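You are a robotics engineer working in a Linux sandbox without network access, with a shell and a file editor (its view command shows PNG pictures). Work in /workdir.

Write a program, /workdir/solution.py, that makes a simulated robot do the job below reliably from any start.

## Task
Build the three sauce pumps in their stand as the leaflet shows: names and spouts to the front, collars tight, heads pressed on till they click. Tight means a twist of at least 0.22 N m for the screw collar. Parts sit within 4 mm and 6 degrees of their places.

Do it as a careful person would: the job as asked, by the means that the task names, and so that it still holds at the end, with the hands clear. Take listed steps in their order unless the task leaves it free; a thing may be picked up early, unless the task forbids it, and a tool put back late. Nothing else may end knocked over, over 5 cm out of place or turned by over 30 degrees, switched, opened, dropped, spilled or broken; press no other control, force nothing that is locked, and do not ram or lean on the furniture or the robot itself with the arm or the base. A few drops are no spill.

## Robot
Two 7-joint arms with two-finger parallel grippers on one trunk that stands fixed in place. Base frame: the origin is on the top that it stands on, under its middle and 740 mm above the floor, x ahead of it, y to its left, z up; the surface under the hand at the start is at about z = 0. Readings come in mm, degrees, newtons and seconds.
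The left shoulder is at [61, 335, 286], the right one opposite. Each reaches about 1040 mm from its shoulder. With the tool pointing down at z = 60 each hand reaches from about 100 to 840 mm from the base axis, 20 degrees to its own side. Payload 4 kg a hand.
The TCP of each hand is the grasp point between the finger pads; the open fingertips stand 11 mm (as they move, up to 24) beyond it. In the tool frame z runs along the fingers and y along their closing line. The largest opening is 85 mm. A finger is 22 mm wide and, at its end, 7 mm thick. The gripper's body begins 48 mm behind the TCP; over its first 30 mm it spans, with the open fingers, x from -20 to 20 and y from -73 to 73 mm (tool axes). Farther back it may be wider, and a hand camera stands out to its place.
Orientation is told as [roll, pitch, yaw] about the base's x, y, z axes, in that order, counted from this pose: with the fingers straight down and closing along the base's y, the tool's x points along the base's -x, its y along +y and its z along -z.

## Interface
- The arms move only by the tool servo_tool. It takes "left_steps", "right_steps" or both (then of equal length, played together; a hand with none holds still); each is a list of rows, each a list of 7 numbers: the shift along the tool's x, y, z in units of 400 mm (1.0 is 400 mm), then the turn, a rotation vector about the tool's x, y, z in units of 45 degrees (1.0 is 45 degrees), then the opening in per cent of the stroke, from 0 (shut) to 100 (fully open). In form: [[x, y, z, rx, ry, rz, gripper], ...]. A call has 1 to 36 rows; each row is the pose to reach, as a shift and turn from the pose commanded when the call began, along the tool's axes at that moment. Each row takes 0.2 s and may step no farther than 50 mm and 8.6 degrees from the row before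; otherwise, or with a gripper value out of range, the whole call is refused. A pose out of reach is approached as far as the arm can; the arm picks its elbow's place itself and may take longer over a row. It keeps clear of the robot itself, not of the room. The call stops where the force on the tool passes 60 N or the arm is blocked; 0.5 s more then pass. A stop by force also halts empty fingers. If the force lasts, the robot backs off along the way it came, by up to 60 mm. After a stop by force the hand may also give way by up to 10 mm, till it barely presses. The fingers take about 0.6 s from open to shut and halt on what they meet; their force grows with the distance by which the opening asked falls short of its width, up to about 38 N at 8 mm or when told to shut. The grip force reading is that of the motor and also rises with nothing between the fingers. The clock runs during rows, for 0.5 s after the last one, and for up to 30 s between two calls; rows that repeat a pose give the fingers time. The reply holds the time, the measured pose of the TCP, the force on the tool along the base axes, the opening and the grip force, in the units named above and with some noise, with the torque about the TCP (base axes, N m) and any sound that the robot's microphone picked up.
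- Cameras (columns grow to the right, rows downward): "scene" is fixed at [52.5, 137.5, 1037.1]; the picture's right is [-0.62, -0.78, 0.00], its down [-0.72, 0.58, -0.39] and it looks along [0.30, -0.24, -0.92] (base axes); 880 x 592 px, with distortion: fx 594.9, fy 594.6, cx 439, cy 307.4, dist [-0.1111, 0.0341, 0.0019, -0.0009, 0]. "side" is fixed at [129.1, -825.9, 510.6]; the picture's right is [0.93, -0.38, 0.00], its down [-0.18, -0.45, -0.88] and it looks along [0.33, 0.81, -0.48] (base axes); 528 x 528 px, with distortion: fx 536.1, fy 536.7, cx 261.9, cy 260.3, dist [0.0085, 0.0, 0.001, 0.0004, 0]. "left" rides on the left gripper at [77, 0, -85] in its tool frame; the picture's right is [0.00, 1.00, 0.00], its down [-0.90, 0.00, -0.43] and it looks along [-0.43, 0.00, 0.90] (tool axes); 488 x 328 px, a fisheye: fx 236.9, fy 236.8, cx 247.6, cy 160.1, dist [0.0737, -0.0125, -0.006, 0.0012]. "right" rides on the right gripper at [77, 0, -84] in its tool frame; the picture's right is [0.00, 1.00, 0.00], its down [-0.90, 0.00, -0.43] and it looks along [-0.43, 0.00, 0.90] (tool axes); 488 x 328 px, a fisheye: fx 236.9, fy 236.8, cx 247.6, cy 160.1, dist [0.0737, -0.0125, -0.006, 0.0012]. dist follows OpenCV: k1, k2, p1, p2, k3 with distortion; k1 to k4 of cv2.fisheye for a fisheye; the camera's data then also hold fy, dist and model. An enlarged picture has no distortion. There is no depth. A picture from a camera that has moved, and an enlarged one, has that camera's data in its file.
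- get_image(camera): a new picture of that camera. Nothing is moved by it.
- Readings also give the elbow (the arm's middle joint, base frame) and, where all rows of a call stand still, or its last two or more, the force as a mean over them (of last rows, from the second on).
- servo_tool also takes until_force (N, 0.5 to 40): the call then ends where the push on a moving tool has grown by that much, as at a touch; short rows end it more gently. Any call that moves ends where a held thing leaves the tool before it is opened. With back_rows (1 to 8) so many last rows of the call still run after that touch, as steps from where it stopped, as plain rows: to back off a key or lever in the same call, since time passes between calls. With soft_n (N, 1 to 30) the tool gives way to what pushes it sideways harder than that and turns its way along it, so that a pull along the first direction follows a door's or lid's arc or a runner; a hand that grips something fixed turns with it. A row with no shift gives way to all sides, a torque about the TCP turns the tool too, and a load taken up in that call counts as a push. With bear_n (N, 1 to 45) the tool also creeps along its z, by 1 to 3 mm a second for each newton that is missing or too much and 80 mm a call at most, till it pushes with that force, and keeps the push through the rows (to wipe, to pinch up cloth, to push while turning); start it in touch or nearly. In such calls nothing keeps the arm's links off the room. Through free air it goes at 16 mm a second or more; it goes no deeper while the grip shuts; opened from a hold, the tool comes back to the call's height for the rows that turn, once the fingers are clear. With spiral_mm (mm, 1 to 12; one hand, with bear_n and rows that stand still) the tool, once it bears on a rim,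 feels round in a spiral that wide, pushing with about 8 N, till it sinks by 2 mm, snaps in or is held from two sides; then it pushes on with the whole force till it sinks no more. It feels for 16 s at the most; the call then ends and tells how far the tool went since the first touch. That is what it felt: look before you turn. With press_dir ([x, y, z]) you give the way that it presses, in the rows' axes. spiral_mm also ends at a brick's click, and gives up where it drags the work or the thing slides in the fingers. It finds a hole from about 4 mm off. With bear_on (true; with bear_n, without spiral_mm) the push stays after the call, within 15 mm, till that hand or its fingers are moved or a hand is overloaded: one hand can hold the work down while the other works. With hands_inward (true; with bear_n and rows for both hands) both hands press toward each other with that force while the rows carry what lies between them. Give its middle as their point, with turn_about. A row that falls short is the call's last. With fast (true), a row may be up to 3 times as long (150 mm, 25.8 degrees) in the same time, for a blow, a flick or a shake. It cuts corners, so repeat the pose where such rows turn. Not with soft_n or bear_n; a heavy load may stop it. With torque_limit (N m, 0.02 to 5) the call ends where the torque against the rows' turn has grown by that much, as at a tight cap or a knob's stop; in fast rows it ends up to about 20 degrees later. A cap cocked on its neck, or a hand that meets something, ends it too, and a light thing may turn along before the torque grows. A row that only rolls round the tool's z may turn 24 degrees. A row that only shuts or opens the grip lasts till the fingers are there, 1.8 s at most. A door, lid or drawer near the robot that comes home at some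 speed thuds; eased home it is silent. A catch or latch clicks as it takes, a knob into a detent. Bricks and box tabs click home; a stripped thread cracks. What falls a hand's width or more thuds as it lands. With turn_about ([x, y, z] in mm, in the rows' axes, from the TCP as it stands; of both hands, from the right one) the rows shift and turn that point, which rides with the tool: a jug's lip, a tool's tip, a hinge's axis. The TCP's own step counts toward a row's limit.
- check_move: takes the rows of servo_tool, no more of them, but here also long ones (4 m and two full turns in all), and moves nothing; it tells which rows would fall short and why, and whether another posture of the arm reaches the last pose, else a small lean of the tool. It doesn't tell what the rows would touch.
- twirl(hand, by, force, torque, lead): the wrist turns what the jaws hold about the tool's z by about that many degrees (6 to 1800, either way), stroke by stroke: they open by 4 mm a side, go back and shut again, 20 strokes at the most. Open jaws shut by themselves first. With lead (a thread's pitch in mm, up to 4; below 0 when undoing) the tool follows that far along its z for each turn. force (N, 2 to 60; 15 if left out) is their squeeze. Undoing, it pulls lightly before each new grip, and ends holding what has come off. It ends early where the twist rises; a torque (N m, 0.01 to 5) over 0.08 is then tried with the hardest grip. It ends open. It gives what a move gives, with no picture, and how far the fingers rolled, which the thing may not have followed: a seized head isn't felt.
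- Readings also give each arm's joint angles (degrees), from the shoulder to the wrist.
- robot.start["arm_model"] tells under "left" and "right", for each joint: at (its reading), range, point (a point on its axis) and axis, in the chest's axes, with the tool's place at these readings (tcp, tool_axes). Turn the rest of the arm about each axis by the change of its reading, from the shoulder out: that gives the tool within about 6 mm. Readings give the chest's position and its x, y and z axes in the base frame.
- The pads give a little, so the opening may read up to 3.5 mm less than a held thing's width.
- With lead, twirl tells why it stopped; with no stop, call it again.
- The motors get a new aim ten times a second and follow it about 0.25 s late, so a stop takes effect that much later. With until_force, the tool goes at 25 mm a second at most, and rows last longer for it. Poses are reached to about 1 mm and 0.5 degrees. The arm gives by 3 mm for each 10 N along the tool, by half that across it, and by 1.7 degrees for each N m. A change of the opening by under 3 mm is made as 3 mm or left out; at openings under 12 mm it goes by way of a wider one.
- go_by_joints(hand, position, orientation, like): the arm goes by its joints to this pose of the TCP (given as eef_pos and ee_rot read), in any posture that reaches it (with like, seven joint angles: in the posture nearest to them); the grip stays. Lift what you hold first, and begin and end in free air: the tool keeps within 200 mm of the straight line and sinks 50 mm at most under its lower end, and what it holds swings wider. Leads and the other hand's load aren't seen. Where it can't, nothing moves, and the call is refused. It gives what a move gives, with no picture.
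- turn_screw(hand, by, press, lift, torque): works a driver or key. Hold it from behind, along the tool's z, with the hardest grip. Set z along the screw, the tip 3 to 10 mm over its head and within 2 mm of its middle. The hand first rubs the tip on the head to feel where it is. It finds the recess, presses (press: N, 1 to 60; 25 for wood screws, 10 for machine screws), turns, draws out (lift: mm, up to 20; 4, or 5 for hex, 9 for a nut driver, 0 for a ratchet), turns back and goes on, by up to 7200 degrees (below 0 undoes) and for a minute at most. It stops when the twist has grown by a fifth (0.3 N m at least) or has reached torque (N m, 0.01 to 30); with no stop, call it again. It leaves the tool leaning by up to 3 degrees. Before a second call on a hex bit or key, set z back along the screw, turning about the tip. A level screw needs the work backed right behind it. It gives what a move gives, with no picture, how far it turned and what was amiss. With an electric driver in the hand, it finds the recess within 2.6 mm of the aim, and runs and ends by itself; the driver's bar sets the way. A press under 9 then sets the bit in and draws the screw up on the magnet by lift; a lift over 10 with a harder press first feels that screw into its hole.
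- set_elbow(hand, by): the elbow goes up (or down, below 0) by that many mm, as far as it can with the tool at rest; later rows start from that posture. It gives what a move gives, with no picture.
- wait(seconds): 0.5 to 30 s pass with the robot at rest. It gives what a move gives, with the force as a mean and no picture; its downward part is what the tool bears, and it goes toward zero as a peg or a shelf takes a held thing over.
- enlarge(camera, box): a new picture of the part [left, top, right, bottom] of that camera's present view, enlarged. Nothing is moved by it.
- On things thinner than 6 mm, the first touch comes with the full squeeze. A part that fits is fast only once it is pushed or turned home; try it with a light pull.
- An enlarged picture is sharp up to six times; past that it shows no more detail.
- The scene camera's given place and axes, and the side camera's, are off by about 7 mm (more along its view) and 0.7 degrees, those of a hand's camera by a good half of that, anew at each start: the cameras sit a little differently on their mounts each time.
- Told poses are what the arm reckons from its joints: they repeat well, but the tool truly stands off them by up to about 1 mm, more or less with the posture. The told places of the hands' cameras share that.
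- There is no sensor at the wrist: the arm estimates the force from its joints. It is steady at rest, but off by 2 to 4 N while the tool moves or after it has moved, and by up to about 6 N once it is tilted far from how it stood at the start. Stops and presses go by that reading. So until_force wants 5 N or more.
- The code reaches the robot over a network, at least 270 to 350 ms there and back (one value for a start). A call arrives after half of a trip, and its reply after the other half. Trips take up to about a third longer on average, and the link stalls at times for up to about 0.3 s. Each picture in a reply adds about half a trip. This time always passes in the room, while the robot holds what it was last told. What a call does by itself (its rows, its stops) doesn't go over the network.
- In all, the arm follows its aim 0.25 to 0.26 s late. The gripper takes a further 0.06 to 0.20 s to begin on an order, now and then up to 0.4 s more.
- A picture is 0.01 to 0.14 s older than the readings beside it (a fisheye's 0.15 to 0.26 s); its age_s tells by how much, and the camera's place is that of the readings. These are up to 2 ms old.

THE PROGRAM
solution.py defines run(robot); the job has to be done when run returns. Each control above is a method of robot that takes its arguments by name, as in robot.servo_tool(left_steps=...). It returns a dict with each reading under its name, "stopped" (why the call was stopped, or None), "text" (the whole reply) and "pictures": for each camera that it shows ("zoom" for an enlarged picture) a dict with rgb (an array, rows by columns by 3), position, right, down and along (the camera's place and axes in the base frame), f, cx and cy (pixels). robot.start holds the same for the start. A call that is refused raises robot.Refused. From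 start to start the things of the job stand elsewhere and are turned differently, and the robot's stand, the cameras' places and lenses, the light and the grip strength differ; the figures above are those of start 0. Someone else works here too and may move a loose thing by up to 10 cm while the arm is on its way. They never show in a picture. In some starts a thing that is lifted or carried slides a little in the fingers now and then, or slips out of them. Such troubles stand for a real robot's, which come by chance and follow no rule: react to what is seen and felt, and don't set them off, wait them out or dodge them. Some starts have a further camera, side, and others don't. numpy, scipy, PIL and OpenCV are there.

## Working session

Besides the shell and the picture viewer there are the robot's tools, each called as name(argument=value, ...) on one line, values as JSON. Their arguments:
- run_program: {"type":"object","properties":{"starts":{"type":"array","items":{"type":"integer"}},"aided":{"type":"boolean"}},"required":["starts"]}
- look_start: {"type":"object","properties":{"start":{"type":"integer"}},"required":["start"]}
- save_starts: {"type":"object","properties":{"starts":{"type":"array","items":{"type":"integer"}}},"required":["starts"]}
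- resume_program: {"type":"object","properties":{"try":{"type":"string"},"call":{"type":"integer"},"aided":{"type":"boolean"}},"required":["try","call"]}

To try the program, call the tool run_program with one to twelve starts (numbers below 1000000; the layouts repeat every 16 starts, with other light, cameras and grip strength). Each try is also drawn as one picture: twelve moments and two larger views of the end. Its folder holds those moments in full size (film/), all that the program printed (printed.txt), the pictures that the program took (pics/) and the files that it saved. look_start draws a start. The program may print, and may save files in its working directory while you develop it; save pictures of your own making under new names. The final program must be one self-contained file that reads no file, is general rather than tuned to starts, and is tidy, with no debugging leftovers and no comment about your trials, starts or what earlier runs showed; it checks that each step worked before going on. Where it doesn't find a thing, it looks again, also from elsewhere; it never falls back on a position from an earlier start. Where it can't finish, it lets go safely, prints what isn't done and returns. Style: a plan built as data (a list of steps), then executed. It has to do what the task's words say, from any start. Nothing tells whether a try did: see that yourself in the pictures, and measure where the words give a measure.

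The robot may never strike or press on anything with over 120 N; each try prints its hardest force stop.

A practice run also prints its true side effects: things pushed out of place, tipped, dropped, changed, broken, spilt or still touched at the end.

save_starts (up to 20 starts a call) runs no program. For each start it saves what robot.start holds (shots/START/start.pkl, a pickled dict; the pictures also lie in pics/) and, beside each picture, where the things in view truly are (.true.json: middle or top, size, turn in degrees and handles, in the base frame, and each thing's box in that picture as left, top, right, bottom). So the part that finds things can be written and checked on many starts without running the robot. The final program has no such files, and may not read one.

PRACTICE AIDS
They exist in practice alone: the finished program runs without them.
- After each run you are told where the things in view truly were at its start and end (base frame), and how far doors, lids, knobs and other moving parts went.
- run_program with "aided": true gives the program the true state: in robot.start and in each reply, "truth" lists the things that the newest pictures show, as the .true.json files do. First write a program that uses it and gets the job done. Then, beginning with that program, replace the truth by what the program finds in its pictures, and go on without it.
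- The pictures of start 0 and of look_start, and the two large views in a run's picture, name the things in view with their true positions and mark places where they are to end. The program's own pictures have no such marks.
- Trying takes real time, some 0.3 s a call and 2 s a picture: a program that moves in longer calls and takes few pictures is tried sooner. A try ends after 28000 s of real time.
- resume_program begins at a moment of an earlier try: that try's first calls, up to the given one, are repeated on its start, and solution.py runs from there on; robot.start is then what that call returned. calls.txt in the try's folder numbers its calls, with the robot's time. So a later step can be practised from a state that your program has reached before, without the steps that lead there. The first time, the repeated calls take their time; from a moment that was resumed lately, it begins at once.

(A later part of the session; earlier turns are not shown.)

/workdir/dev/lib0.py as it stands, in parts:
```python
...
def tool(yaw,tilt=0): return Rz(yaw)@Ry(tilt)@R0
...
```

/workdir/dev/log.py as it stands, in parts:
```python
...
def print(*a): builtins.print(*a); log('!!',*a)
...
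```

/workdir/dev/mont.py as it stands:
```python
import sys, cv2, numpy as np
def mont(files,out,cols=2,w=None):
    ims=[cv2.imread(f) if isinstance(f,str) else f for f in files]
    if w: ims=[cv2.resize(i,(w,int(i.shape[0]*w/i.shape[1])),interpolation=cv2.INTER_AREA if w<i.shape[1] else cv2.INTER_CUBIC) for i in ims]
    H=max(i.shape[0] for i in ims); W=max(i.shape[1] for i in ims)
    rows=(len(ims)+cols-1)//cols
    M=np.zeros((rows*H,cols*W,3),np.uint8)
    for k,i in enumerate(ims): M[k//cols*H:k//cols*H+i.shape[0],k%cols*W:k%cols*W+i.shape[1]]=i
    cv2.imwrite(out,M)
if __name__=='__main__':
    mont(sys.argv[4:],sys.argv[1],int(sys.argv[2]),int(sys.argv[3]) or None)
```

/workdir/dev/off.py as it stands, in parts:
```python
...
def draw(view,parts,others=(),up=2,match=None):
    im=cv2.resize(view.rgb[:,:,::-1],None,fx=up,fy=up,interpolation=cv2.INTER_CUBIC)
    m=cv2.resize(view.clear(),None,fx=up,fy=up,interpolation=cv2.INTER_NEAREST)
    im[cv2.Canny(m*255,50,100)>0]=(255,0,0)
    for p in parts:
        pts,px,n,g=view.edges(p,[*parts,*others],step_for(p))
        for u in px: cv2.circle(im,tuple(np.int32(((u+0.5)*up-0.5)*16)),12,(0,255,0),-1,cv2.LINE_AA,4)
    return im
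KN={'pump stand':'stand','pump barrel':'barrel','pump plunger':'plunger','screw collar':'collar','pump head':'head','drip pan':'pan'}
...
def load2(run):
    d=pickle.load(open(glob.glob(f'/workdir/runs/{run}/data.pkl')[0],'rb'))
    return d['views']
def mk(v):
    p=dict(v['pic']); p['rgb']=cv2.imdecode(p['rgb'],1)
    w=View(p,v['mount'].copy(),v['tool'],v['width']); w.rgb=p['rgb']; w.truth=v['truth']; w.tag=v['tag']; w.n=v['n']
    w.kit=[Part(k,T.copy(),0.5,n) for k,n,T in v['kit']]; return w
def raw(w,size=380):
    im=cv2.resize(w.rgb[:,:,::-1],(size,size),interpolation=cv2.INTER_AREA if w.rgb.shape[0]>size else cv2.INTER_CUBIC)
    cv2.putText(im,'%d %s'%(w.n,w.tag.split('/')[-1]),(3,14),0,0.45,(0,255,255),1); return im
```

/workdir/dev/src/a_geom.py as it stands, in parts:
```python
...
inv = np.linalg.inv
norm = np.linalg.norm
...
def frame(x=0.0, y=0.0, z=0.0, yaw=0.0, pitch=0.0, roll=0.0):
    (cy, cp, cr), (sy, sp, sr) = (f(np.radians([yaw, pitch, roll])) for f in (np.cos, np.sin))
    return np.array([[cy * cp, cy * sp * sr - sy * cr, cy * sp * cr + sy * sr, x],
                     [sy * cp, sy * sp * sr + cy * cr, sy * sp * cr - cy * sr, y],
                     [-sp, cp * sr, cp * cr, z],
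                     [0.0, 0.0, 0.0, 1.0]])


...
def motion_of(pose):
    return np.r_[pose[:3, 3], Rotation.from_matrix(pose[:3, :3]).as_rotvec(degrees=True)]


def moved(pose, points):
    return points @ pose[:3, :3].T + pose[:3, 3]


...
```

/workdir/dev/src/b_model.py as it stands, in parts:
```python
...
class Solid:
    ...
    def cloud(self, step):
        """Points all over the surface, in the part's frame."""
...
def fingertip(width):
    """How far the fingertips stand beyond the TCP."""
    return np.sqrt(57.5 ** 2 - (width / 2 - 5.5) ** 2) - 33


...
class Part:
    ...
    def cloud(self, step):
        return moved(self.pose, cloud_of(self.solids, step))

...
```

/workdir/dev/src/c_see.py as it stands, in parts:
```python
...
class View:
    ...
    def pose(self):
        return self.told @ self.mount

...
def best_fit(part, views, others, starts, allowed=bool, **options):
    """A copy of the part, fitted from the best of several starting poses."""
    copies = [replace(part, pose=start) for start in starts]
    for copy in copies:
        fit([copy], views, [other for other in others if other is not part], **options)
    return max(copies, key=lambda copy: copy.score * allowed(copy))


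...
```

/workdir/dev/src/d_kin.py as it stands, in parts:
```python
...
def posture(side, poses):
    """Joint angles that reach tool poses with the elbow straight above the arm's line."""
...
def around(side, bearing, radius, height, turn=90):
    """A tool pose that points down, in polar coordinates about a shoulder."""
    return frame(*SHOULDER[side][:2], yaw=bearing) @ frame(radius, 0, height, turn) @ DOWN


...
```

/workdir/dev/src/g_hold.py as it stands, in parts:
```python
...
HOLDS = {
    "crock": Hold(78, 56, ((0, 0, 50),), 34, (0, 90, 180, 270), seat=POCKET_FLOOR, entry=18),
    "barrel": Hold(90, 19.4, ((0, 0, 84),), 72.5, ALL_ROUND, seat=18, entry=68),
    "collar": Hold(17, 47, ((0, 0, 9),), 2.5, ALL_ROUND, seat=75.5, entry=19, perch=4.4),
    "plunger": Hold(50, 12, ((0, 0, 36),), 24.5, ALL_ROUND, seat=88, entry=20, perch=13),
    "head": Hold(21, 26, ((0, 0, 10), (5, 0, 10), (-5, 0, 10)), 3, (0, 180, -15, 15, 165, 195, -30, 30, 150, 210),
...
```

```bash
cd /workdir && awk '/STEP mustard collar/,/STEP steak plunger/' runs/015_start65/log.txt | grep -v 'align\|picture' | cut -c1-260 | head -50; cat dev/src/d_kin.py
```

```text
==== STEP mustard collar real 938
  way left cost 45 lean 0 turn 135
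   #292 r peek/park servo 16  t 690 [ 175.2 -650.2  319.7] [-0.1  0.  20. ] F [-0.3 -1.2 -0.9] w 68.8 q [-24   5  52 100  -4  76 -84] 
   #293 r peek/park set_e  {'by': 300} t 691 [ 175.7 -650.   320.2] [ 0.  0. 20.] F [-0.6 -1.1 -1.2] w 68.8 q [-23   5  52 100  -4  76 -84] 
   #294 l pick/peek servo 30  t 698 [368.1  30.5 212.3] [  0.2   0.2 139.4] F [-0.7  0.7 -0.8] w 65.4 q [176 -48  95 100  49  80 -49] 
         ['left hand out of reach, approached as far as the arm can: row 25 (row 25: joint 1 at its end (1 is at the shoulder); short by 30.0 mm and 1.0 degrees)']
  setback the left arm stopped on its way: out of reach
   #295 l pick/peek servo 8  t 699 [368.2  30.7 212.3] [  0.2   0.2 139.4] F [-0.9  0.2 -1.1] w 65.4 q [175 -50  93 100  50  81 -50] 
         ['left hand out of reach, approached as far as the arm can: row 1 (row 1: joint 1 at its end (1 is at the shoulder); short by 37.0 mm and 1.0 degrees)']
  setback the left arm stopped on its way: out of reach
   #296 l pick/peek servo 9  t 700 [366.8  30.3 212.4] [  0.2   0.2 139.4] F [-1.7 -0.5 -1.1] w 65.4 q [175 -51  92 100  51  82 -51] 
         ['left hand out of reach, approached as far as the arm can: row 1 (row 1: joint 1 at its end (1 is at the shoulder); short by 37.0 mm and 1.0 degrees)']
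  setback the left arm stopped on its way: out of reach
   #297 l pick/peek servo 8  t 701 [367.1  28.9 213.2] [  0.2   0.2 139.4] F [-1.1  0.8 -1. ] w 65.4 q [176 -51  92  99  51  83 -51] 
         ['left hand out of reach, approached as far as the arm can: row 1 (row 1: joint 1 at its end (1 is at the shoulder); short by 37.0 mm and 1.0 degrees)']
  setback the left arm stopped on its way: out of reach
!! mustard collar: the left arm stopped on its way: out of reach
  way left cost 44 lean 0 turn 90
   #298 l pick/peek servo 8  t 703 [366.5  28.4 211.8] [  0.5   0.8 139.4] F [ 0.   0.6 -0.6] w 65.4 q [175 -51  91 100  52  82 -52] 
         ['left hand out of reach, approached as far as the arm can: row 2 (row 2: joint 1 at its end (1 is at the shoulder); short by 25.0 mm and 7.0 degrees)']
  setback the left arm stopped on its way: out of reach
   #299 l pick/peek servo 8  t 704 [366.6  28.3 211.9] [  0.5   0.8 138.9] F [-0.1  0.5 -0.8] w 65.4 q [175 -51  91 100  52  82 -51] 
         ['left hand out of reach, approached as far as the arm can: row 1 (row 1: joint 1 at its end (1 is at the shoulder); short by 26.0 mm and 7.0 degrees)']
  setback the left arm stopped on its way: out of reach
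   #300 l pick/peek servo 10  t 706 [366.   27.4 213. ] [  0.5   0.8 138.9] F [-0.4  0.6 -1.3] w 65.4 q [175 -51  91 100  52  82 -51] 
         ['left hand out of reach, approached as far as the arm can: row 1 (row 1: joint 1 at its end (1 is at the shoulder); short by 29.0 mm and 7.0 degrees)']
  setback the left arm stopped on its way: out of reach
   #301 l pick/peek servo 10  t 707 [366.7  25.9 211.6] [  0.5   0.8 138.9] F [-1.2  0.4 -0.3] w 65.4 q [176 -51  91 100  52  82 -51] 
         ['left hand out of reach, approached as far as the arm can: row 2 (row 2: joint 1 at its end (1 is at the shoulder); short by 31.0 mm and 7.0 degrees)']
  setback the left arm stopped on its way: out of reach
!! mustard collar: the left arm stopped on its way: out of reach
  way left cost 44 lean 0 turn 180
   #302 l pick/peek servo 8  t 709 [366.1  25.5 213.2] [  0.4   1.3 138.9] F [-1.7  0.5 -0.3] w 65.4 q [176 -50  91 100  52  82 -52] 
         ['left hand out of reach, approached as far as the arm can: row 2 (row 2: joint 1 at its end (1 is at the shoulder); short by 37.0 mm and 5.0 degrees)']
  setback the left arm stopped on its way: out of reach
   #303 l pick/peek servo 9  t 711 [364.1  25.2 212.5] [  0.8   1.4 139.5] F [-0.7  0.5  0.6] w 65.4 q [175 -51  90 101  52  82 -53] 
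         ['left hand out of reach, approached as far as the arm can: row 2 (row 2: joint 1 at its end (1 is at the shoulder); short by 34.0 mm and 5.0 degrees)']
  setback the left arm stopped on its way: out of reach
   #304 l pick/peek servo 8  t 712 [363.9  24.2 212.5] [  0.8   1.4 140. ] F [-0.1  0.8 -0.1] w 65.4 q [175 -51  91 100  52  81 -53] 
         ['left hand out of reach, approached as far as the arm can: row 1 (row 1: joint 1 at its end (1 is at the shoulder); short by 33.0 mm and 5.0 degrees)']
  setback the left arm stopped on its way: out of reach
   #305 l pick/peek servo 9  t 713 [364.2  23.  213.4] [  0.7   1.8 140.4] F [-1.2  1.   0.4] w 65.4 q [175 -50  91 101  52  81 -54] 
         ['left hand out of reach, approached as far as the arm can: row 1 (row 1: joint 1 at its end (1 is at the shoulder); short by 36.0 mm and 6.0 degrees)']
  setback the left arm stopped on its way: out of reach
!! mustard collar: the left arm stopped on its way: out of reach
  way left cost 45 lean 0 turn 45
   #306 l pick/peek servo 13  t 715 [362.9  20.2 213.4] [  1.4   2.1 137.7] F [-0.2  0.1 -0.9] w 65.4 q [175 -46  97 101  47  75 -46] 
         ['left hand out of reach, approached as far as the arm can: row 2 (row 2: joint 1 at its end (1 is at the shoulder); short by 11.0 mm and 6.0 degrees)']
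  setback the left arm stopped on its way: out of reach
   #307 l pick/peek servo 13  t 716 [362.7  19.3 213.2] [  1.4   2.2 136.8] F [-0.7  0.7  0. ] w 65.4 q [175 -50  91 101  52  80 -50] 


# ---------------------------------------------------------------------------- kinematics

SHOULDER = {"left": np.array([60.0, 330.0, 285.8]), "right": np.array([60.0, -330.0, 285.8])}
JOINT_SIGNS = {"left": np.array([-1, 1, 1, 1, 1, 1, 1]), "right": np.array([1, 1, -1, 1, -1, 1, -1])}
UPPER_ARM, FOREARM, HAND = 420.8, 314.4, 309.5
JOINT_RANGE = np.array([[-150, 150], [-40, 110], [-90, 90], [14, 142], [-120, 120], [12, 113],
                        [-166, 166]])


def posture(side, poses):
    """Joint angles that reach tool poses with the elbow straight above the arm's line."""
    poses = np.reshape(poses, (-1, 4, 4))
    wrist = poses[:, :3, 3] - HAND * poses[:, :3, 2] - SHOULDER[side]
    reach = norm(wrist, axis=1)
    swing = np.arctan2(wrist[:, 1], wrist[:, 0])
    bend = np.arccos(np.clip((reach ** 2 - UPPER_ARM ** 2 - FOREARM ** 2)
                             / (2 * UPPER_ARM * FOREARM), -1, 1))
    lift = np.arccos(wrist[:, 2] / reach) - np.arctan2(FOREARM * np.sin(bend),
                                                       UPPER_ARM + FOREARM * np.cos(bend))
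    forearm = Rotation.from_euler("ZY", np.c_[swing, lift + bend]).as_matrix()
    hand = forearm.transpose(0, 2, 1) @ poses[:, :3, :3]
    return np.degrees(np.c_[swing, lift, 0 * lift, bend, np.arctan2(hand[:, 1, 2], hand[:, 0, 2]),
                            np.arccos(np.clip(hand[:, 2, 2], -1, 1)),
                            np.arctan2(-hand[:, 2, 1], hand[:, 2, 0])])


def ease(side, poses):
    """For each tool pose, how many degrees the tightest joint has to spare."""
    joints = posture(side, poses)
    return np.minimum(joints - JOINT_RANGE[:, 0], JOINT_RANGE[:, 1] - joints).min(axis=1)


def around(side, bearing, radius, height, turn=90):
    """A tool pose that points down, in polar coordinates about a shoulder."""
    return frame(*SHOULDER[side][:2], yaw=bearing) @ frame(radius, 0, height, turn) @ DOWN


def polar(side, pose):
    """A tool pose as bearing, radius, height, lean (two numbers) and unwrapped wrist roll."""
    x, y = pose[:2, 3] - SHOULDER[side][:2]
    bearing = np.degrees(np.arctan2(y, x))
    local = frame(yaw=-bearing) @ pose
    lean = unit(np.cross([0, 0, -1], local[:3, 2])) * (180 - lean_of(local))
    roll = -yaw_of(twist([0, 0, 0, *-lean]) @ local @ DOWN) + 180
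    wrist = posture(side, pose)[0, 6]
    return np.array([bearing, np.hypot(x, y), pose[2, 3], *lean[:2], wrist + wrap(roll - wrist)])


def from_polar(side, values):
    bearing, radius, height, lean_x, lean_y, roll = values
    return (frame(*SHOULDER[side][:2], yaw=bearing) @ twist([radius, 0, height, lean_x, lean_y, 0])
            @ frame(yaw=180 - roll) @ DOWN)


def between(start, goal, step=40.0, turn=7.5):
    """Poses along the straight line to a goal, without the start."""
    motion = motion_of(inv(start) @ goal)
    count = int(max(1, np.ceil(norm(motion[:3]) / step), np.ceil(norm(motion[3:]) / turn)))
    return [start @ twist(motion * (i + 1) / count) for i in range(count)]
```

```bash
cd /workdir && grep '#[0-9]* l ' runs/015_start65/log.txt | grep -v 'align\|lower' | awk -F' ' '{print}' | sed 's/{.*}//; s/ F \[[^]]*\]//; s/ w [0-9.]*//' | cut -c1-130 | awk '$1>="#240" && length($1)==4' | head -24; grep -B3 -A3 'out of reach$' runs/015_start65/log.txt | tail -12 | cut -c1-200; for s in 64 65 67 68 74 78; do grep -o 'q \[[^]]*\]' runs/015_start$s/log.txt | tr -d 'q[]' | awk '{if($2<2)n++; if($3>60||$3<-60)m++; if($2<lo)lo=$2} END{print n,m,lo,NR}'; done
```

```text
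   #294 l pick/peek servo 30  t 698 [368.1  30.5 212.3] [  0.2   0.2 139.4] q [176 -48  95 100  49  80 -49] 
   #295 l pick/peek servo 8  t 699 [368.2  30.7 212.3] [  0.2   0.2 139.4] q [175 -50  93 100  50  81 -50] 
   #296 l pick/peek servo 9  t 700 [366.8  30.3 212.4] [  0.2   0.2 139.4] q [175 -51  92 100  51  82 -51] 
   #297 l pick/peek servo 8  t 701 [367.1  28.9 213.2] [  0.2   0.2 139.4] q [176 -51  92  99  51  83 -51] 
   #298 l pick/peek servo 8  t 703 [366.5  28.4 211.8] [  0.5   0.8 139.4] q [175 -51  91 100  52  82 -52] 
   #299 l pick/peek servo 8  t 704 [366.6  28.3 211.9] [  0.5   0.8 138.9] q [175 -51  91 100  52  82 -51] 
   #300 l pick/peek servo 10  t 706 [366.   27.4 213. ] [  0.5   0.8 138.9] q [175 -51  91 100  52  82 -51] 
   #301 l pick/peek servo 10  t 707 [366.7  25.9 211.6] [  0.5   0.8 138.9] q [176 -51  91 100  52  82 -51] 
   #302 l pick/peek servo 8  t 709 [366.1  25.5 213.2] [  0.4   1.3 138.9] q [176 -50  91 100  52  82 -52] 
   #303 l pick/peek servo 9  t 711 [364.1  25.2 212.5] [  0.8   1.4 139.5] q [175 -51  90 101  52  82 -53] 
   #304 l pick/peek servo 8  t 712 [363.9  24.2 212.5] [  0.8   1.4 140. ] q [175 -51  91 100  52  81 -53] 
   #305 l pick/peek servo 9  t 713 [364.2  23.  213.4] [  0.7   1.8 140.4] q [175 -50  91 101  52  81 -54] 
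   #306 l pick/peek servo 13  t 715 [362.9  20.2 213.4] [  1.4   2.1 137.7] q [175 -46  97 101  47  75 -46] 
   #307 l pick/peek servo 13  t 716 [362.7  19.3 213.2] [  1.4   2.2 136.8] q [175 -50  91 101  52  80 -50] 
   #308 l pick/peek servo 14  t 718 [362.5  19.1 213.3] [  1.4   2.2 136.8] q [175 -50  91 101  51  80 -50] 
   #309 l pick/peek servo 13  t 719 [361.9  18.1 214.2] [  1.2   2.7 136.3] q [175 -50  91 101  52  79 -50] 
   #310 l pick/peek servo 13  t 721 [362.7  17.  213.7] [  1.2   2.7 136.8] q [176 -50  92 101  52  79 -50] 
   #311 l pick/peek servo 12  t 722 [362.3  15.9 214.1] [  1.7   2.8 137.4] q [175 -50  91 101  52  79 -50] 
   #312 l pick/peek servo 13  t 724 [361.8  15.1 213.7] [  1.7   2.8 138.4] q [176 -50  92 101  52  79 -51] 
   #313 l pick/peek servo 12  t 725 [361.3  14.1 214.3] [  1.8   2.9 138.9] q [176 -50  91 101  52  79 -52] 
   #314 l pick/peek servo 20  t 727 [361.8  13.4 214.8] [  1.6   3.4 138.4] q [175 -50  91 101  52  79 -52] 
   #315 l pick/peek servo 21  t 729 [360.2  12.1 213.3] [  2.1   3.5 136.4] q [175 -50  91 102  52  78 -50] 
   #316 l pick/peek servo 21  t 730 [360.4  10.9 214.8] [  2.1   3.6 135.4] q [175 -50  91 101  52  78 -49] 
   #317 l pick/peek servo 19  t 732 [360.9  10.  214.9] [  2.1   3.6 134.5] q [176 -50  91 101  52  78 -48] 
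         ['left hand out of reach, approached as far as the arm can: row 2 (row 2: joint 1 at its end (1 is at the shoulder); short by 9.0 mm and 6.0 degrees)']
  setback the left arm stopped on its way: out of reach
   #316 l pick/peek servo 21  t 730 [360.4  10.9 214.8] [  2.1   3.6 135.4] F [-0.8  0.5 -0.1] w 65.4 q [175 -50  91 101  52  78 -49] 
         ['left hand out of reach, approached as far as the arm can: row 2 (row 2: joint 1 at its end (1 is at the shoulder); short by 10.0 mm and 7.0 degrees)']
  setback the left arm stopped on its way: out of reach
   #317 l pick/peek servo 19  t 732 [360.9  10.  214.9] [  2.1   3.6 134.5] F [-0.6  0.2 -0.6] w 65.4 q [176 -50  91 101  52  78 -48] 
         ['left hand out of reach, approached as far as the arm can: row 2 (row 2: joint 1 at its end (1 is at the shoulder); short by 11.0 mm and 7.0 degrees)']
  setback the left arm stopped on its way: out of reach
!! mustard collar: the left arm stopped on its way: out of reach
  way right cost 49 lean 24 turn 150
   #318 l peek/park servo 24  t 739 [202.2 638.2 318.1] [  0.    0.1 155.2] F [-1.3 -0.3 -0.9] w 65.4 q [ 58 -50  64 101  45 102  32] 
   #319 l peek/park set_e  {'by': 300} t 742 [202.7 638.3 317.4] [  0.1  -0.1 155.1] F [ 0.2  1.3 -0.2] w 65.4 q [ 62  -6 126 101   5  76  87] 
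4 4 -6 516
29 31 -51 476
2 6 -4 454
8 5 -10 285
3 6 -34 434
2 3 -47 481
```

```bash
cd /workdir && grep '#[0-9]* l ' runs/015_start65/log.txt | awk '{n=substr($1,2)+0; if(n<294) print}' | tail -5 | sed 's/{.*}//; s/ F \[[^]]*\]//; s/ w [0-9.]*//' | cut -c1-130; for s in 64 67 68 74 78; do echo == $s; grep ' q \[' runs/015_start$s/log.txt | sed 's/{.*}//; s/ F \[[^]]*\]//; s/ w [0-9.]*//' | awk '{s=$0; sub(/.* q \[/,"",s); split(s,q," "); if(q[2]<2||q[3]>60||q[3]<-60) print}' | cut -c1-130 | head -7; done; cat > /tmp/p.py <<'E'
import sys; sys.path.insert(0,'/workdir/dev')
from off import *
for r in (300,340,360,400,420,450):
    print(r,[posture('right',around('right',0,r,h))[0,1].round(0) for h in (60,130,200,260,320,360)])
E
python /tmp/p.py
```

```text
   #69 l survey/orbit servo 9  t 141 [ 402.3 -125.4  149.8] [   0.    -0.2 -163.9] q [ 70  46  34  74 -26  68 -51] 
   #72 l survey/orbit servo 8  t 144 [ 316.  -119.7  220. ] [   0.1    0.1 -119. ] q [ 87  38  48  80 -28  75 -99] 
   #73 l survey/orbit set_e   t 146 [ 316.  -119.7  220. ] [   0.     0.1 -119.1] q [  70   32   17   79  -10   70 -113] 
   #76 l find_name/park servo 31  t 184 [204.4 638.4 319.3] [ -0.1   0.2 154.8] q [ 45 -24  87 101  24  81  63] 
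   #77 l find_name/park set_e   t 186 [204.6 637.9 319.1] [  0.    0.1 154.9] q [ 47 -11 104 101  11  77  79] 
== 64
   #3 r scan/park servo 14  t 7 [ 176.6 -649.2  319. ] [ 0.   0.1 19.9] q [-12   7  66 101  -6  76 -81] 
   #4 r scan/park set_e   t 8 [ 176.6 -649.1  319. ] [ 0.   0.1 19.9] q [-12   7  66 101  -6  76 -81] 
   #16 r survey/scan servo 4  t 25 [ 168.6 -736.2  319.6] [ 0.  -0.2 15.3] q [-32  23  64  87 -21  83 -68] 
   #55 r orbit/park servo 26  t 114 [ 280.1 -347.5  220.4] [  -0.1   -0.2 -174. ] q [  3  -6   8 129   1  56  10] 
   #225 r peek/park servo 29  t 482 [ 221.1 -537.6  218. ] [-0.3  0.1 53.5] q [ -9  -1  44 126   1  55 -74] 
   #380 r peek/park servo 29  t 898 [ 235.7 -494.3  216.9] [ 0.  -0.2 67.8] q [-11  -4  31 128   2  55 -71] 
   #604 r peek/park servo 26  t 1318 [ 291.2 -387.7  229.1] [ -0.2   0.  151.5] q [ -4  -4  10 126   1  58 -15] 
== 67
   #3 r scan/park servo 9  t 6 [ 177.  -648.5  320.2] [ 0.1 -0.1 19.7] q [-15   6  62 101  -6  77 -82] 
   #4 r scan/park set_e   t 7 [ 177.  -648.6  320.2] [ 0.1 -0.1 19.7] q [-15   6  62 101  -6  77 -82] 
   #16 r survey/scan servo 3  t 24 [ 168.7 -735.9  319.1] [ 0.1  0.3 15.2] q [-33  22  61  87 -19  82 -70] 
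   #54 r orbit/park servo 26  t 112 [ 280.3 -391.4  221.6] [  0.   -0.1 174. ] q [-13  -4   2 128   0  56  10] 
   #79 r find_name servo 2  t 200 [193.9   3.8 140.5] [ 0.1  0.  -5. ] q [ 26  34 -61 116  38  53  68] 
   #116 r find_name/park servo 21  t 268 [ 176.  -650.4  319.1] [-0.1  0.1 19.9] q [-10   7  68 101  -7  76 -80] 
   #117 r find_name/park set_e   t 269 [ 176.1 -649.6  319.4] [ 0.   0.1 20. ] q [-10   7  68 101  -7  77 -80] 
== 68
   #3 r scan/park servo 10  t 5 [ 175.6 -649.7  319.5] [ 0.   0.1 19.9] q [-11   7  68 101  -7  76 -80] 
   #4 r scan/park set_e   t 6 [ 176.2 -649.4  319.5] [-0.1  0.1 19.9] q [-10   7  68 101  -6  76 -81] 
   #16 r survey/scan servo 3  t 24 [ 168.6 -735.7  319.3] [ 0.1 -0.3 15.2] q [-32  23  64  87 -21  83 -68] 
   #55 r orbit/park servo 26  t 112 [ 247.9 -344.7  220.2] [   0.    -0.3 -169.4] q [-10 -10  -4 133  -1  58  17] 
   #162 r scan/park servo 26  t 355 [ 276.1 -390.3  229.8] [ -0.4   0.2 152.3] q [ -4  -6  11 128   1  58 -13] 
   #264 r find_name/park servo 27  t 566 [ 173.1 -649.4  318.3] [ 0.2 -0.1 19.6] q [ -9   8  70 101  -8  77 -79] 
   #265 r find_name/park set_e   t 568 [ 173.2 -649.7  318.4] [ 0.3 -0.1 19.6] q [-10   8  70 101  -8  77 -79] 
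== 74
   #34 r survey/orbit servo 26  t 54 [ 298.4 -470.5  229.8] [ 0.1 -0.1 41.7] q [ -10    1   22  121   -1   58 -106] 
   #72 l find_name/park servo 31  t 180 [200.9 637.9 319.5] [ -0.1   0.  155.1] q [ 48 -34  77 101  33  88  50] 
   #73 l find_name/park set_e   t 182 [201.7 637.  320. ] [  0.   -0.1 155.1] q [ 49  -9 108 101   8  76  82] 
   #75 r find_name servo 21  t 194 [417.9 -56.  109.6] [  0.    0.2 -25. ] q [ -1  54 -68 100  54  66  70] 
   #562 r pick/peek servo 4  t 1250 [ 435.9 -198.9   92.6] [  0.1   0.2 -60.1] q [-20  47 -63 112  52  55  52] 
   #588 r park servo 14  t 1298 [ 176.6 -649.   320. ] [-0.3 -0.1 19.8] q [  0  13  86 101 -13  78 -72] 
   #589 r park set_e   t 1300 [ 176.6 -648.8  319.8] [-0.2 -0.1 19.9] q [ -5   8  75 101  -9  77 -78] 
== 78
   #72 l find_name/park servo 32  t 178 [205.5 637.7 323.9] [ -0.4  -0.2 154.7] q [ 57 -47  66 100  43 100  35] 
   #73 l find_name/park set_e   t 181 [206.2 637.1 324. ] [ -0.4  -0.3 154.8] q [ 46 -11 102 100  11  77  78] 
   #116 l find_name servo 18  t 287 [ 165.  -154.6  110.3] [ -0.1   0.3 -14.1] q [ 45  54 -61  91  50  66  77] 
300 [np.float64(26.0), np.float64(15.0), np.float64(7.0), np.float64(2.0), np.float64(-1.0), np.float64(-2.0)]
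340 [np.float64(29.0), np.float64(19.0), np.float64(12.0), np.float64(8.0), np.float64(5.0), np.float64(4.0)]
360 [np.float64(31.0), np.float64(22.0), np.float64(14.0), np.float64(10.0), np.float64(7.0), np.float64(6.0)]
400 [np.float64(34.0), np.float64(26.0), np.float64(19.0), np.float64(15.0), np.float64(13.0), np.float64(12.0)]
420 [np.float64(35.0), np.float64(28.0), np.float64(21.0), np.float64(18.0), np.float64(15.0), np.float64(15.0)]
450 [np.float64(38.0), np.float64(31.0), np.float64(25.0), np.float64(22.0), np.float64(19.0), np.float64(19.0)]
```

```bash
cd /workdir && cat > /tmp/p.py <<'E'
import sys; sys.path.insert(0,'/workdir/dev')
from off import *
ims=[]
V=load2('015_start67')
for i in (134,136):
    w=mk(V[i]); h=min((p for p in w.kit if p.kind=='head'),key=lambda p:norm((p.pose-w.tool)[:3,3]))
    ims.append(cv2.resize(draw(w,[h],up=1),(480,480),interpolation=cv2.INTER_AREA))
h2=replace(h,pose=frame(420.6,-127.4,159.4,0.3)); 
ims.append(raw(w,480))
V=load2('015_start64')
for v in V:
    if v['n'] in (548,549,550,554,487,488,486) : print(v['n'],v['tag'])
sel=[v for v in V if v['tag'].endswith('set_in') and v['n']>470][:3]
for v in sel:
    w=mk(v); pl=[p for p in w.kit if p.kind=='plunger']
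    ims.append(cv2.resize(draw(w,pl,w.kit,up=1),(480,480),interpolation=cv2.INTER_AREA))
cv2.imwrite('/workdir/v/o.png',np.vstack([np.hstack(ims[:3]),np.hstack(ims[3:6])]))
E
python /tmp/p.py
```

```text
548 set_in
550 set_in/mend_grasp
554 set_in/mend_grasp
```

View /workdir/v/o.png

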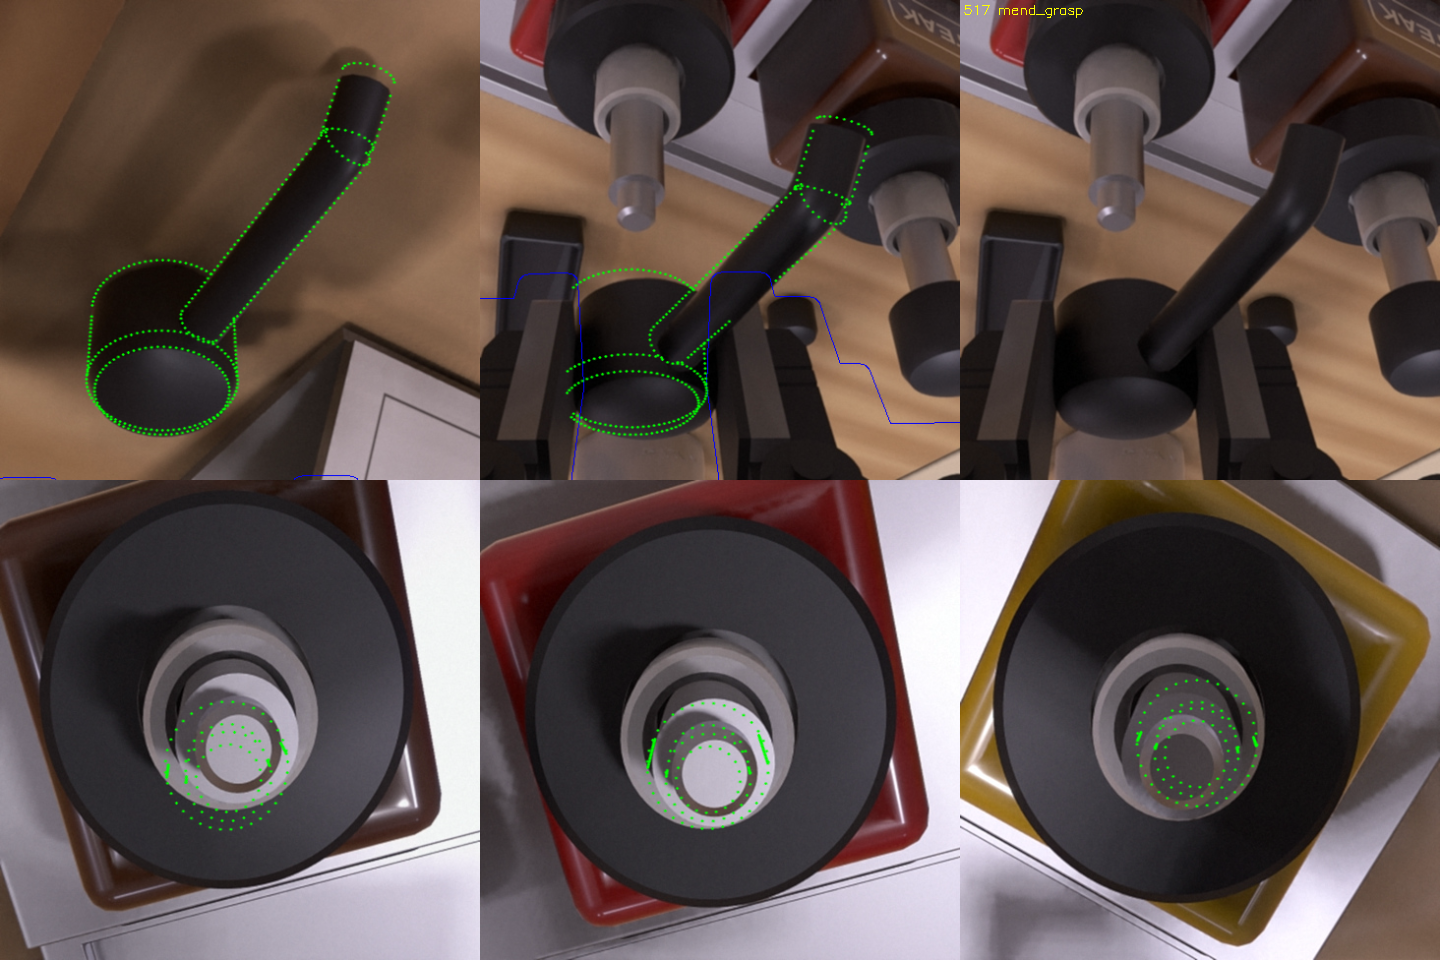

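```bash
cd /workdir && cat > dev/t26.py <<'E'
import sys; sys.path.insert(0,'dev')
from off import *
def true_of(w,part):
    c=[t for t in w.truth or [] if KN.get(t['name'],'crock')==part.kind]
    mid=moved(part.pose,np.array({'head':[24,0,10.5]}.get(part.kind,[0,0,max(s.z1 for s in part.solids)/2])))
    if not c: return None
    t=min(c,key=lambda t:norm(np.array(t['centre'])-mid)); d=np.array(t['centre'])-mid
    return d if norm(d)<30 else None
def held(w):
    return min((p for p in w.kit if p.kind in HOLDS),key=lambda p:norm(p.cloud(6)-(w.tool@frame(z=10))[:3,3],axis=1).min())
def views(runs):
    for run in runs:
        for i,v in enumerate(load2(run)):
            if v['tag'].endswith('mend_grasp') and v['width']>1:
                w=mk(v); yield run,i,w,held(w)
if __name__=='__main__':
  for run,i,w,part in views(sys.argv[1:]):
    pads=w.tool@frame(z=fingertip(w.width)-8); corners=part.cloud(100)
    res=[best_fit(part,[w],[],[part.pose],freedom=(0,1),axes=pads,reaches=(1,1))]
    for freedom,swings in (((0,1,2),(0,)),((0,1,2,4),(0,-13,13))):
        starts=[frame(z=-sink)@pads@frame(x,pitch=swing)@inv(pads)@part.pose for sink,x,swing in itertools.product(range(0,22,3),(0,-4,4,-8,8),swings)]
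        res.append(best_fit(part,[w],[],starts,freedom=freedom,axes=pads,reaches=(3,2,1.5,1,1),allowed=lambda c:(c.cloud(100)-corners).mean(0)[2]<6))
    d=true_of(w,part)
    print(run[-7:],i,'%-7s'%part.kind,'true',None if d is None else (w.tool[:3,:3].T@d).round(0),' | '.join('%.2f %s'%(r.score,motion_of(inv(pads)@r.pose@inv(part.pose)@pads)[[0,2,4]].round(0)) for r in res),flush=True)
E
(OMP_NUM_THREADS=1 python dev/t26.py 015_start67 015_start68 015_start64 > /tmp/a.txt &  OMP_NUM_THREADS=1 python dev/t26.py 013_start7 015_start74 015_start65 > /tmp/b.txt; wait); cat /tmp/a.txt /tmp/b.txt | sed 's/\. / /g; s/\.\]/]/g; s/  */ /g'
```

```text
start67 49 crock true [-0 1 0] 0.49 [-0 -0 0] | 0.64 [-1 -0 0] | 0.64 [-1 0 1]
start67 59 crock true [ 1 0 -0] 0.69 [-0 0 -0] | 0.71 [-0 0 -0] | 0.71 [-0 0 -0]
start67 69 crock true [0 1 0] 0.68 [-0 -0 0] | 0.71 [-1 1 0] | 0.71 [-1 1 0]
start67 75 barrel true [-1 -0 0] 0.56 [-1 -0 -0] | 0.59 [-1 0 -0] | 0.58 [-1 0 0]
start67 81 barrel true [ 0 -1 -0] 0.43 [-1 -0 0] | 0.55 [-0 -1 0] | 0.55 [-1 -0 1]
start67 87 barrel true [-0 1 0] 0.53 [-0 -0 -0] | 0.55 [-1 0 -0] | 0.55 [-1 0 0]
start67 93 collar true [-0 0 0] 0.68 [-0 0 0] | 0.69 [-0 0 0] | 0.69 [-1 0 -0]
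start67 99 collar true [ 1 0 -0] 0.71 [-0 0 -0] | 0.72 [-0 0 -0] | 0.72 [-1 1 -0]
start67 105 collar true [ 0 -0 0] 0.68 [-0 0 0] | 0.69 [-0 0 -0] | 0.72 [-1 1 -1]
start67 111 plunger true [ 0 -0 0] 0.62 [-0 0 0] | 0.63 [-2 2 0] | 0.63 [-2 2 -0]
start67 117 plunger true [-0 0 -0] 0.62 [-1 0 -0] | 0.64 [-1 1 -0] | 0.63 [-2 1 0]
start67 123 plunger true [-0 -0 -0] 0.61 [-0 -0 0] | 0.63 [-1 1 -0] | 0.63 [-1 2 0]
start67 129 head true [ 1 -0 0] 0.51 [-0 0 0] | 0.54 [-1 2 0] | 0.57 [-2 2 -2]
start67 130 head true [ 1 -0 0] 0.51 [ 0 0 -0] | 0.53 [-1 2 -0] | 0.55 [-1 2 -2]
start67 136 head true None 0.26 [-0 0 0] | 0.31 [-1 1 0] | 0.42 [-4 5 -4]
start68 49 crock true [-0 -0 -0] 0.44 [-0 0 0] | 0.68 [-1 -1 0] | 0.68 [-1 -1 0]
start68 56 crock true [ 1 1 -0] 0.47 [ 0 -0 -0] | 0.74 [ 1 -0 -0] | 0.74 [ 1 -1 -0]
start68 90 crock true [-1 1 3] 0.25 [-0 -0 -0] | 0.74 [-2 4 -0] | 0.78 [-2 4 -1]
start68 93 crock true [ 2 -1 -1] 0.69 [ 1 0 -0] | 0.82 [ 1 0 -0] | 0.84 [ 1 0 -1]
start68 101 crock true [-0 -0 12] 0.23 [-0 -0 0] | 0.73 [-1 12 0] | 0.75 [-1 12 -0]
start64 49 crock true [-0 -0 5] 0.26 [ 0 -0 -0] | 0.62 [-1 5 -0] | 0.61 [-2 6 0]
start64 59 crock true [-1 -0 1] 0.64 [-0 0 -0] | 0.71 [-1 1 -0] | 0.71 [-1 1 -0]
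start64 69 crock true [-0 -0 0] 0.41 [-0 0 0] | 0.64 [-2 1 0] | 0.63 [-2 1 -0]
start64 75 barrel true [ 1 1 -1] 0.52 [-1 0 -0] | 0.64 [-1 -0 -0] | 0.64 [-1 -0 0]
start64 81 barrel true [ 2 1 -1] 0.42 [-1 0 0] | 0.61 [-0 -1 0] | 0.62 [-1 -1 1]
start64 87 barrel true [1 1 0] 0.35 [-0 -0 -0] | 0.60 [-0 -0 -0] | 0.60 [-0 -0 0]
start64 93 collar true [-0 0 -0] 0.59 [-0 0 0] | 0.72 [-1 1 0] | 0.74 [-1 1 -1]
start64 99 collar true [1 1 0] 0.70 [-1 0 0] | 0.70 [-0 -0 0] | 0.72 [-1 0 -1]
start64 105 collar true [ 0 1 -1] 0.71 [-1 0 -0] | 0.72 [-1 -0 -0] | 0.73 [-1 0 -1]
start64 111 plunger true [ 1 1 -1] 0.40 [-0 0 -0] | 0.63 [-2 0 -0] | 0.63 [-2 0 0]
start64 117 plunger true [ 0 0 -0] 0.37 [-0 0 0] | 0.69 [-1 1 0] | 0.70 [-0 0 -1]
start64 123 plunger true [ 1 0 -0] 0.54 [ 0 0 -0] | 0.66 [-1 1 0] | 0.66 [-0 0 -1]
start64 129 head true [-0 0 -1] 0.52 [-0 -0 0] | 0.62 [-1 1 0] | 0.62 [-2 1 -1]
start64 130 head true [-1 -0 0] 0.50 [-0 -0 0] | 0.60 [-2 1 0] | 0.60 [-1 0 -3]
start64 136 head true [-0 0 -0] 0.39 [-0 0 -0] | 0.61 [-1 1 -0] | 0.61 [-1 1 -0]
start64 137 head true [-0 0 0] 0.40 [-0 0 0] | 0.59 [-2 1 0] | 0.59 [-2 1 -1]
start64 143 head true None 0.55 [-0 0 -0] | 0.59 [-2 2 -0] | 0.60 [-2 2 -1]
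start64 144 head true None 0.54 [ 0 0 -0] | 0.58 [-1 2 -0] | 0.58 [-1 2 -1]
start64 146 head true None 0.59 [-0 0 -0] | 0.63 [-1 2 -0] | 0.63 [-1 1 -1]
start64 156 head true None 0.55 [ 0 0 -0] | 0.59 [-1 1 -0] | 0.61 [-1 1 -1]
start64 166 head true None 0.45 [-0 0 -0] | 0.58 [-1 0 -0] | 0.61 [-1 0 -1]
start64 176 head true None 0.52 [-1 0 0] | 0.60 [-1 1 0] | 0.61 [-1 1 1]
start74 47 crock true [ 1 -0 -1] 0.60 [-0 -0 -0] | 0.61 [ 0 -0 -0] | 0.62 [-0 0 0]
start74 57 crock true [ 0 -0 4] 0.30 [-0 0 0] | 0.72 [-1 5 0] | 0.72 [-1 5 0]
start74 67 crock true [-0 -0 0] 0.54 [-0 0 0] | 0.64 [-1 1 0] | 0.64 [-1 1 0]
start74 73 barrel true [ 0 -0 0] 0.66 [-0 0 0] | 0.67 [-0 -0 0] | 0.67 [-0 0 0]
start74 79 barrel true [ 0 0 -0] 0.68 [ 0 0 -0] | 0.68 [ 0 0 -0] | 0.68 [ 0 0 -0]
start74 85 barrel true [-0 -0 0] 0.61 [-1 0 0] | 0.65 [-1 0 0] | 0.65 [-1 0 -0]
start74 91 collar true [-0 -0 2] 0.61 [ 0 -0 0] | 0.77 [-0 2 -0] | 0.80 [-1 2 -1]
start74 97 collar true [ 0 -0 -0] 0.74 [-0 0 -0] | 0.74 [-0 -0 -0] | 0.75 [-0 0 -0]
start74 103 collar true [ 0 0 -0] 0.74 [-0 0 0] | 0.74 [-0 0 0] | 0.75 [-1 1 -0]
start74 109 plunger true [ 0 -0 -0] 0.61 [-0 0 0] | 0.63 [-2 2 0] | 0.63 [-3 4 1]
start74 110 plunger true [ 0 -1 -0] 0.63 [ 0 -0 -0] | 0.64 [-2 3 -0] | 0.64 [-2 3 -0]
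start74 116 plunger true [ 0 -0 1] 0.50 [ 0 0 -0] | 0.64 [-2 3 -0] | 0.64 [-2 3 -0]
start74 122 plunger true [-1 1 0] 0.62 [-0 0 -0] | 0.64 [-2 2 -0] | 0.64 [-3 3 1]
start74 123 plunger true [ 1 0 -1] 0.59 [0 0 0] | 0.64 [-1 2 0] | 0.64 [-2 3 0]
start74 129 head true [-1 -1 0] 0.45 [-1 0 0] | 0.60 [-2 1 0] | 0.60 [-2 1 0]
start74 135 head true None 0.62 [-1 0 -0] | 0.64 [-1 0 -0] | 0.64 [-1 1 -0]
start74 136 head true None 0.61 [-0 0 0] | 0.61 [-1 1 0] | 0.62 [-1 1 -0]
start74 142 head true [-0 -0 -0] 0.52 [-0 -0 -0] | 0.56 [-1 2 -0] | 0.56 [-1 1 1]
start74 143 head true [ 1 0 -0] 0.31 [-0 0 0] | 0.55 [-1 1 0] | 0.56 [-1 1 1]
start74 148 pan true [ 1 -1 -1] 0.46 [-0 0 0] | 0.57 [-0 3 0] | 0.58 [-0 2 -1]
start65 49 crock true [ 0 0 -0] 0.44 [-0 0 -0] | 0.59 [-1 0 -0] | 0.60 [-1 0 -0]
start65 59 crock true [-1 0 -0] 0.46 [-0 -0 -0] | 0.60 [-1 -0 0] | 0.61 [-1 0 1]
start65 69 crock true [ 1 -0 -1] 0.66 [-0 0 0] | 0.70 [-0 -0 0] | 0.70 [-0 -0 0]
start65 75 barrel true [1 0 0] 0.59 [-0 -0 0] | 0.59 [-0 -0 -0] | 0.59 [-0 -0 0]
start65 81 barrel true [-0 0 -1] 0.61 [-1 0 0] | 0.65 [-0 -0 0] | 0.65 [-0 -0 0]
start65 87 barrel true [ 0 -1 -1] 0.46 [-1 0 -0] | 0.55 [-1 -0 -0] | 0.55 [-1 -0 -0]
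start65 93 collar true [-0 -0 1] 0.65 [-0 0 0] | 0.67 [-1 1 0] | 0.70 [-1 1 -1]
start65 99 collar true [-0 0 -0] 0.63 [-1 -0 0] | 0.70 [-1 -0 0] | 0.70 [-1 0 -0]
start65 105 collar true [-0 -0 -1] 0.76 [-1 0 0] | 0.77 [-1 0 0] | 0.78 [-1 0 -1]
start65 111 plunger true [ 1 0 -1] 0.54 [-0 -0 -0] | 0.57 [-1 1 -0] | 0.58 [-2 3 1]
start65 112 plunger true [ 1 -0 -0] 0.54 [ 0 -0 -0] | 0.56 [-0 1 -0] | 0.56 [-1 2 1]
start65 118 plunger true [ 0 0 -0] 0.59 [-0 0 -0] | 0.61 [-2 2 0] | 0.61 [-3 4 1]
start65 119 plunger true [ 0 -0 -1] 0.60 [-0 0 -0] | 0.61 [-1 2 -0] | 0.61 [-2 3 1]
start65 125 plunger true [ 0 1 -1] 0.43 [-1 0 -0] | 0.61 [-1 0 -0] | 0.60 [-1 0 0]
start65 131 head true [0 0 1] 0.60 [0 0 0] | 0.62 [-0 1 0] | 0.63 [-0 1 -0]
start65 132 head true [1 1 0] 0.58 [ 0 -0 -0] | 0.61 [-0 1 -0] | 0.61 [-0 1 -0]
start65 138 head true [ 0 -0 -1] 0.55 [-0 0 -0] | 0.57 [-1 1 -0] | 0.57 [-1 1 -1]
start65 140 head true [-0 -1 -0] 0.56 [-0 0 -0] | 0.57 [-1 1 -0] | 0.57 [-1 1 -1]
start65 141 head true [-0 -0 0] 0.54 [0 0 0] | 0.55 [-1 1 0] | 0.55 [-1 1 -1]
start65 147 head true None 0.38 [1 0 0] | 0.50 [1 1 0] | 0.52 [1 1 1]
start65 148 head true None 0.44 [ 1 0 -0] | 0.48 [ 1 0 -0] | 0.50 [0 1 1]
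start65 153 pan true [ 1 1 -1] 0.40 [-0 -0 -0] | 0.55 [-1 1 -0] | 0.56 [-1 1 -0]
start65 157 pan true [ 1 -1 0] 0.43 [ 0 0 -0] | 0.56 [ 0 4 -0] | 0.57 [ 0 3 -1]
start65 158 pan true [ 0 -1 1] 0.50 [ 0 0 -0] | 0.55 [ 0 2 -0] | 0.55 [ 0 2 -0]
```

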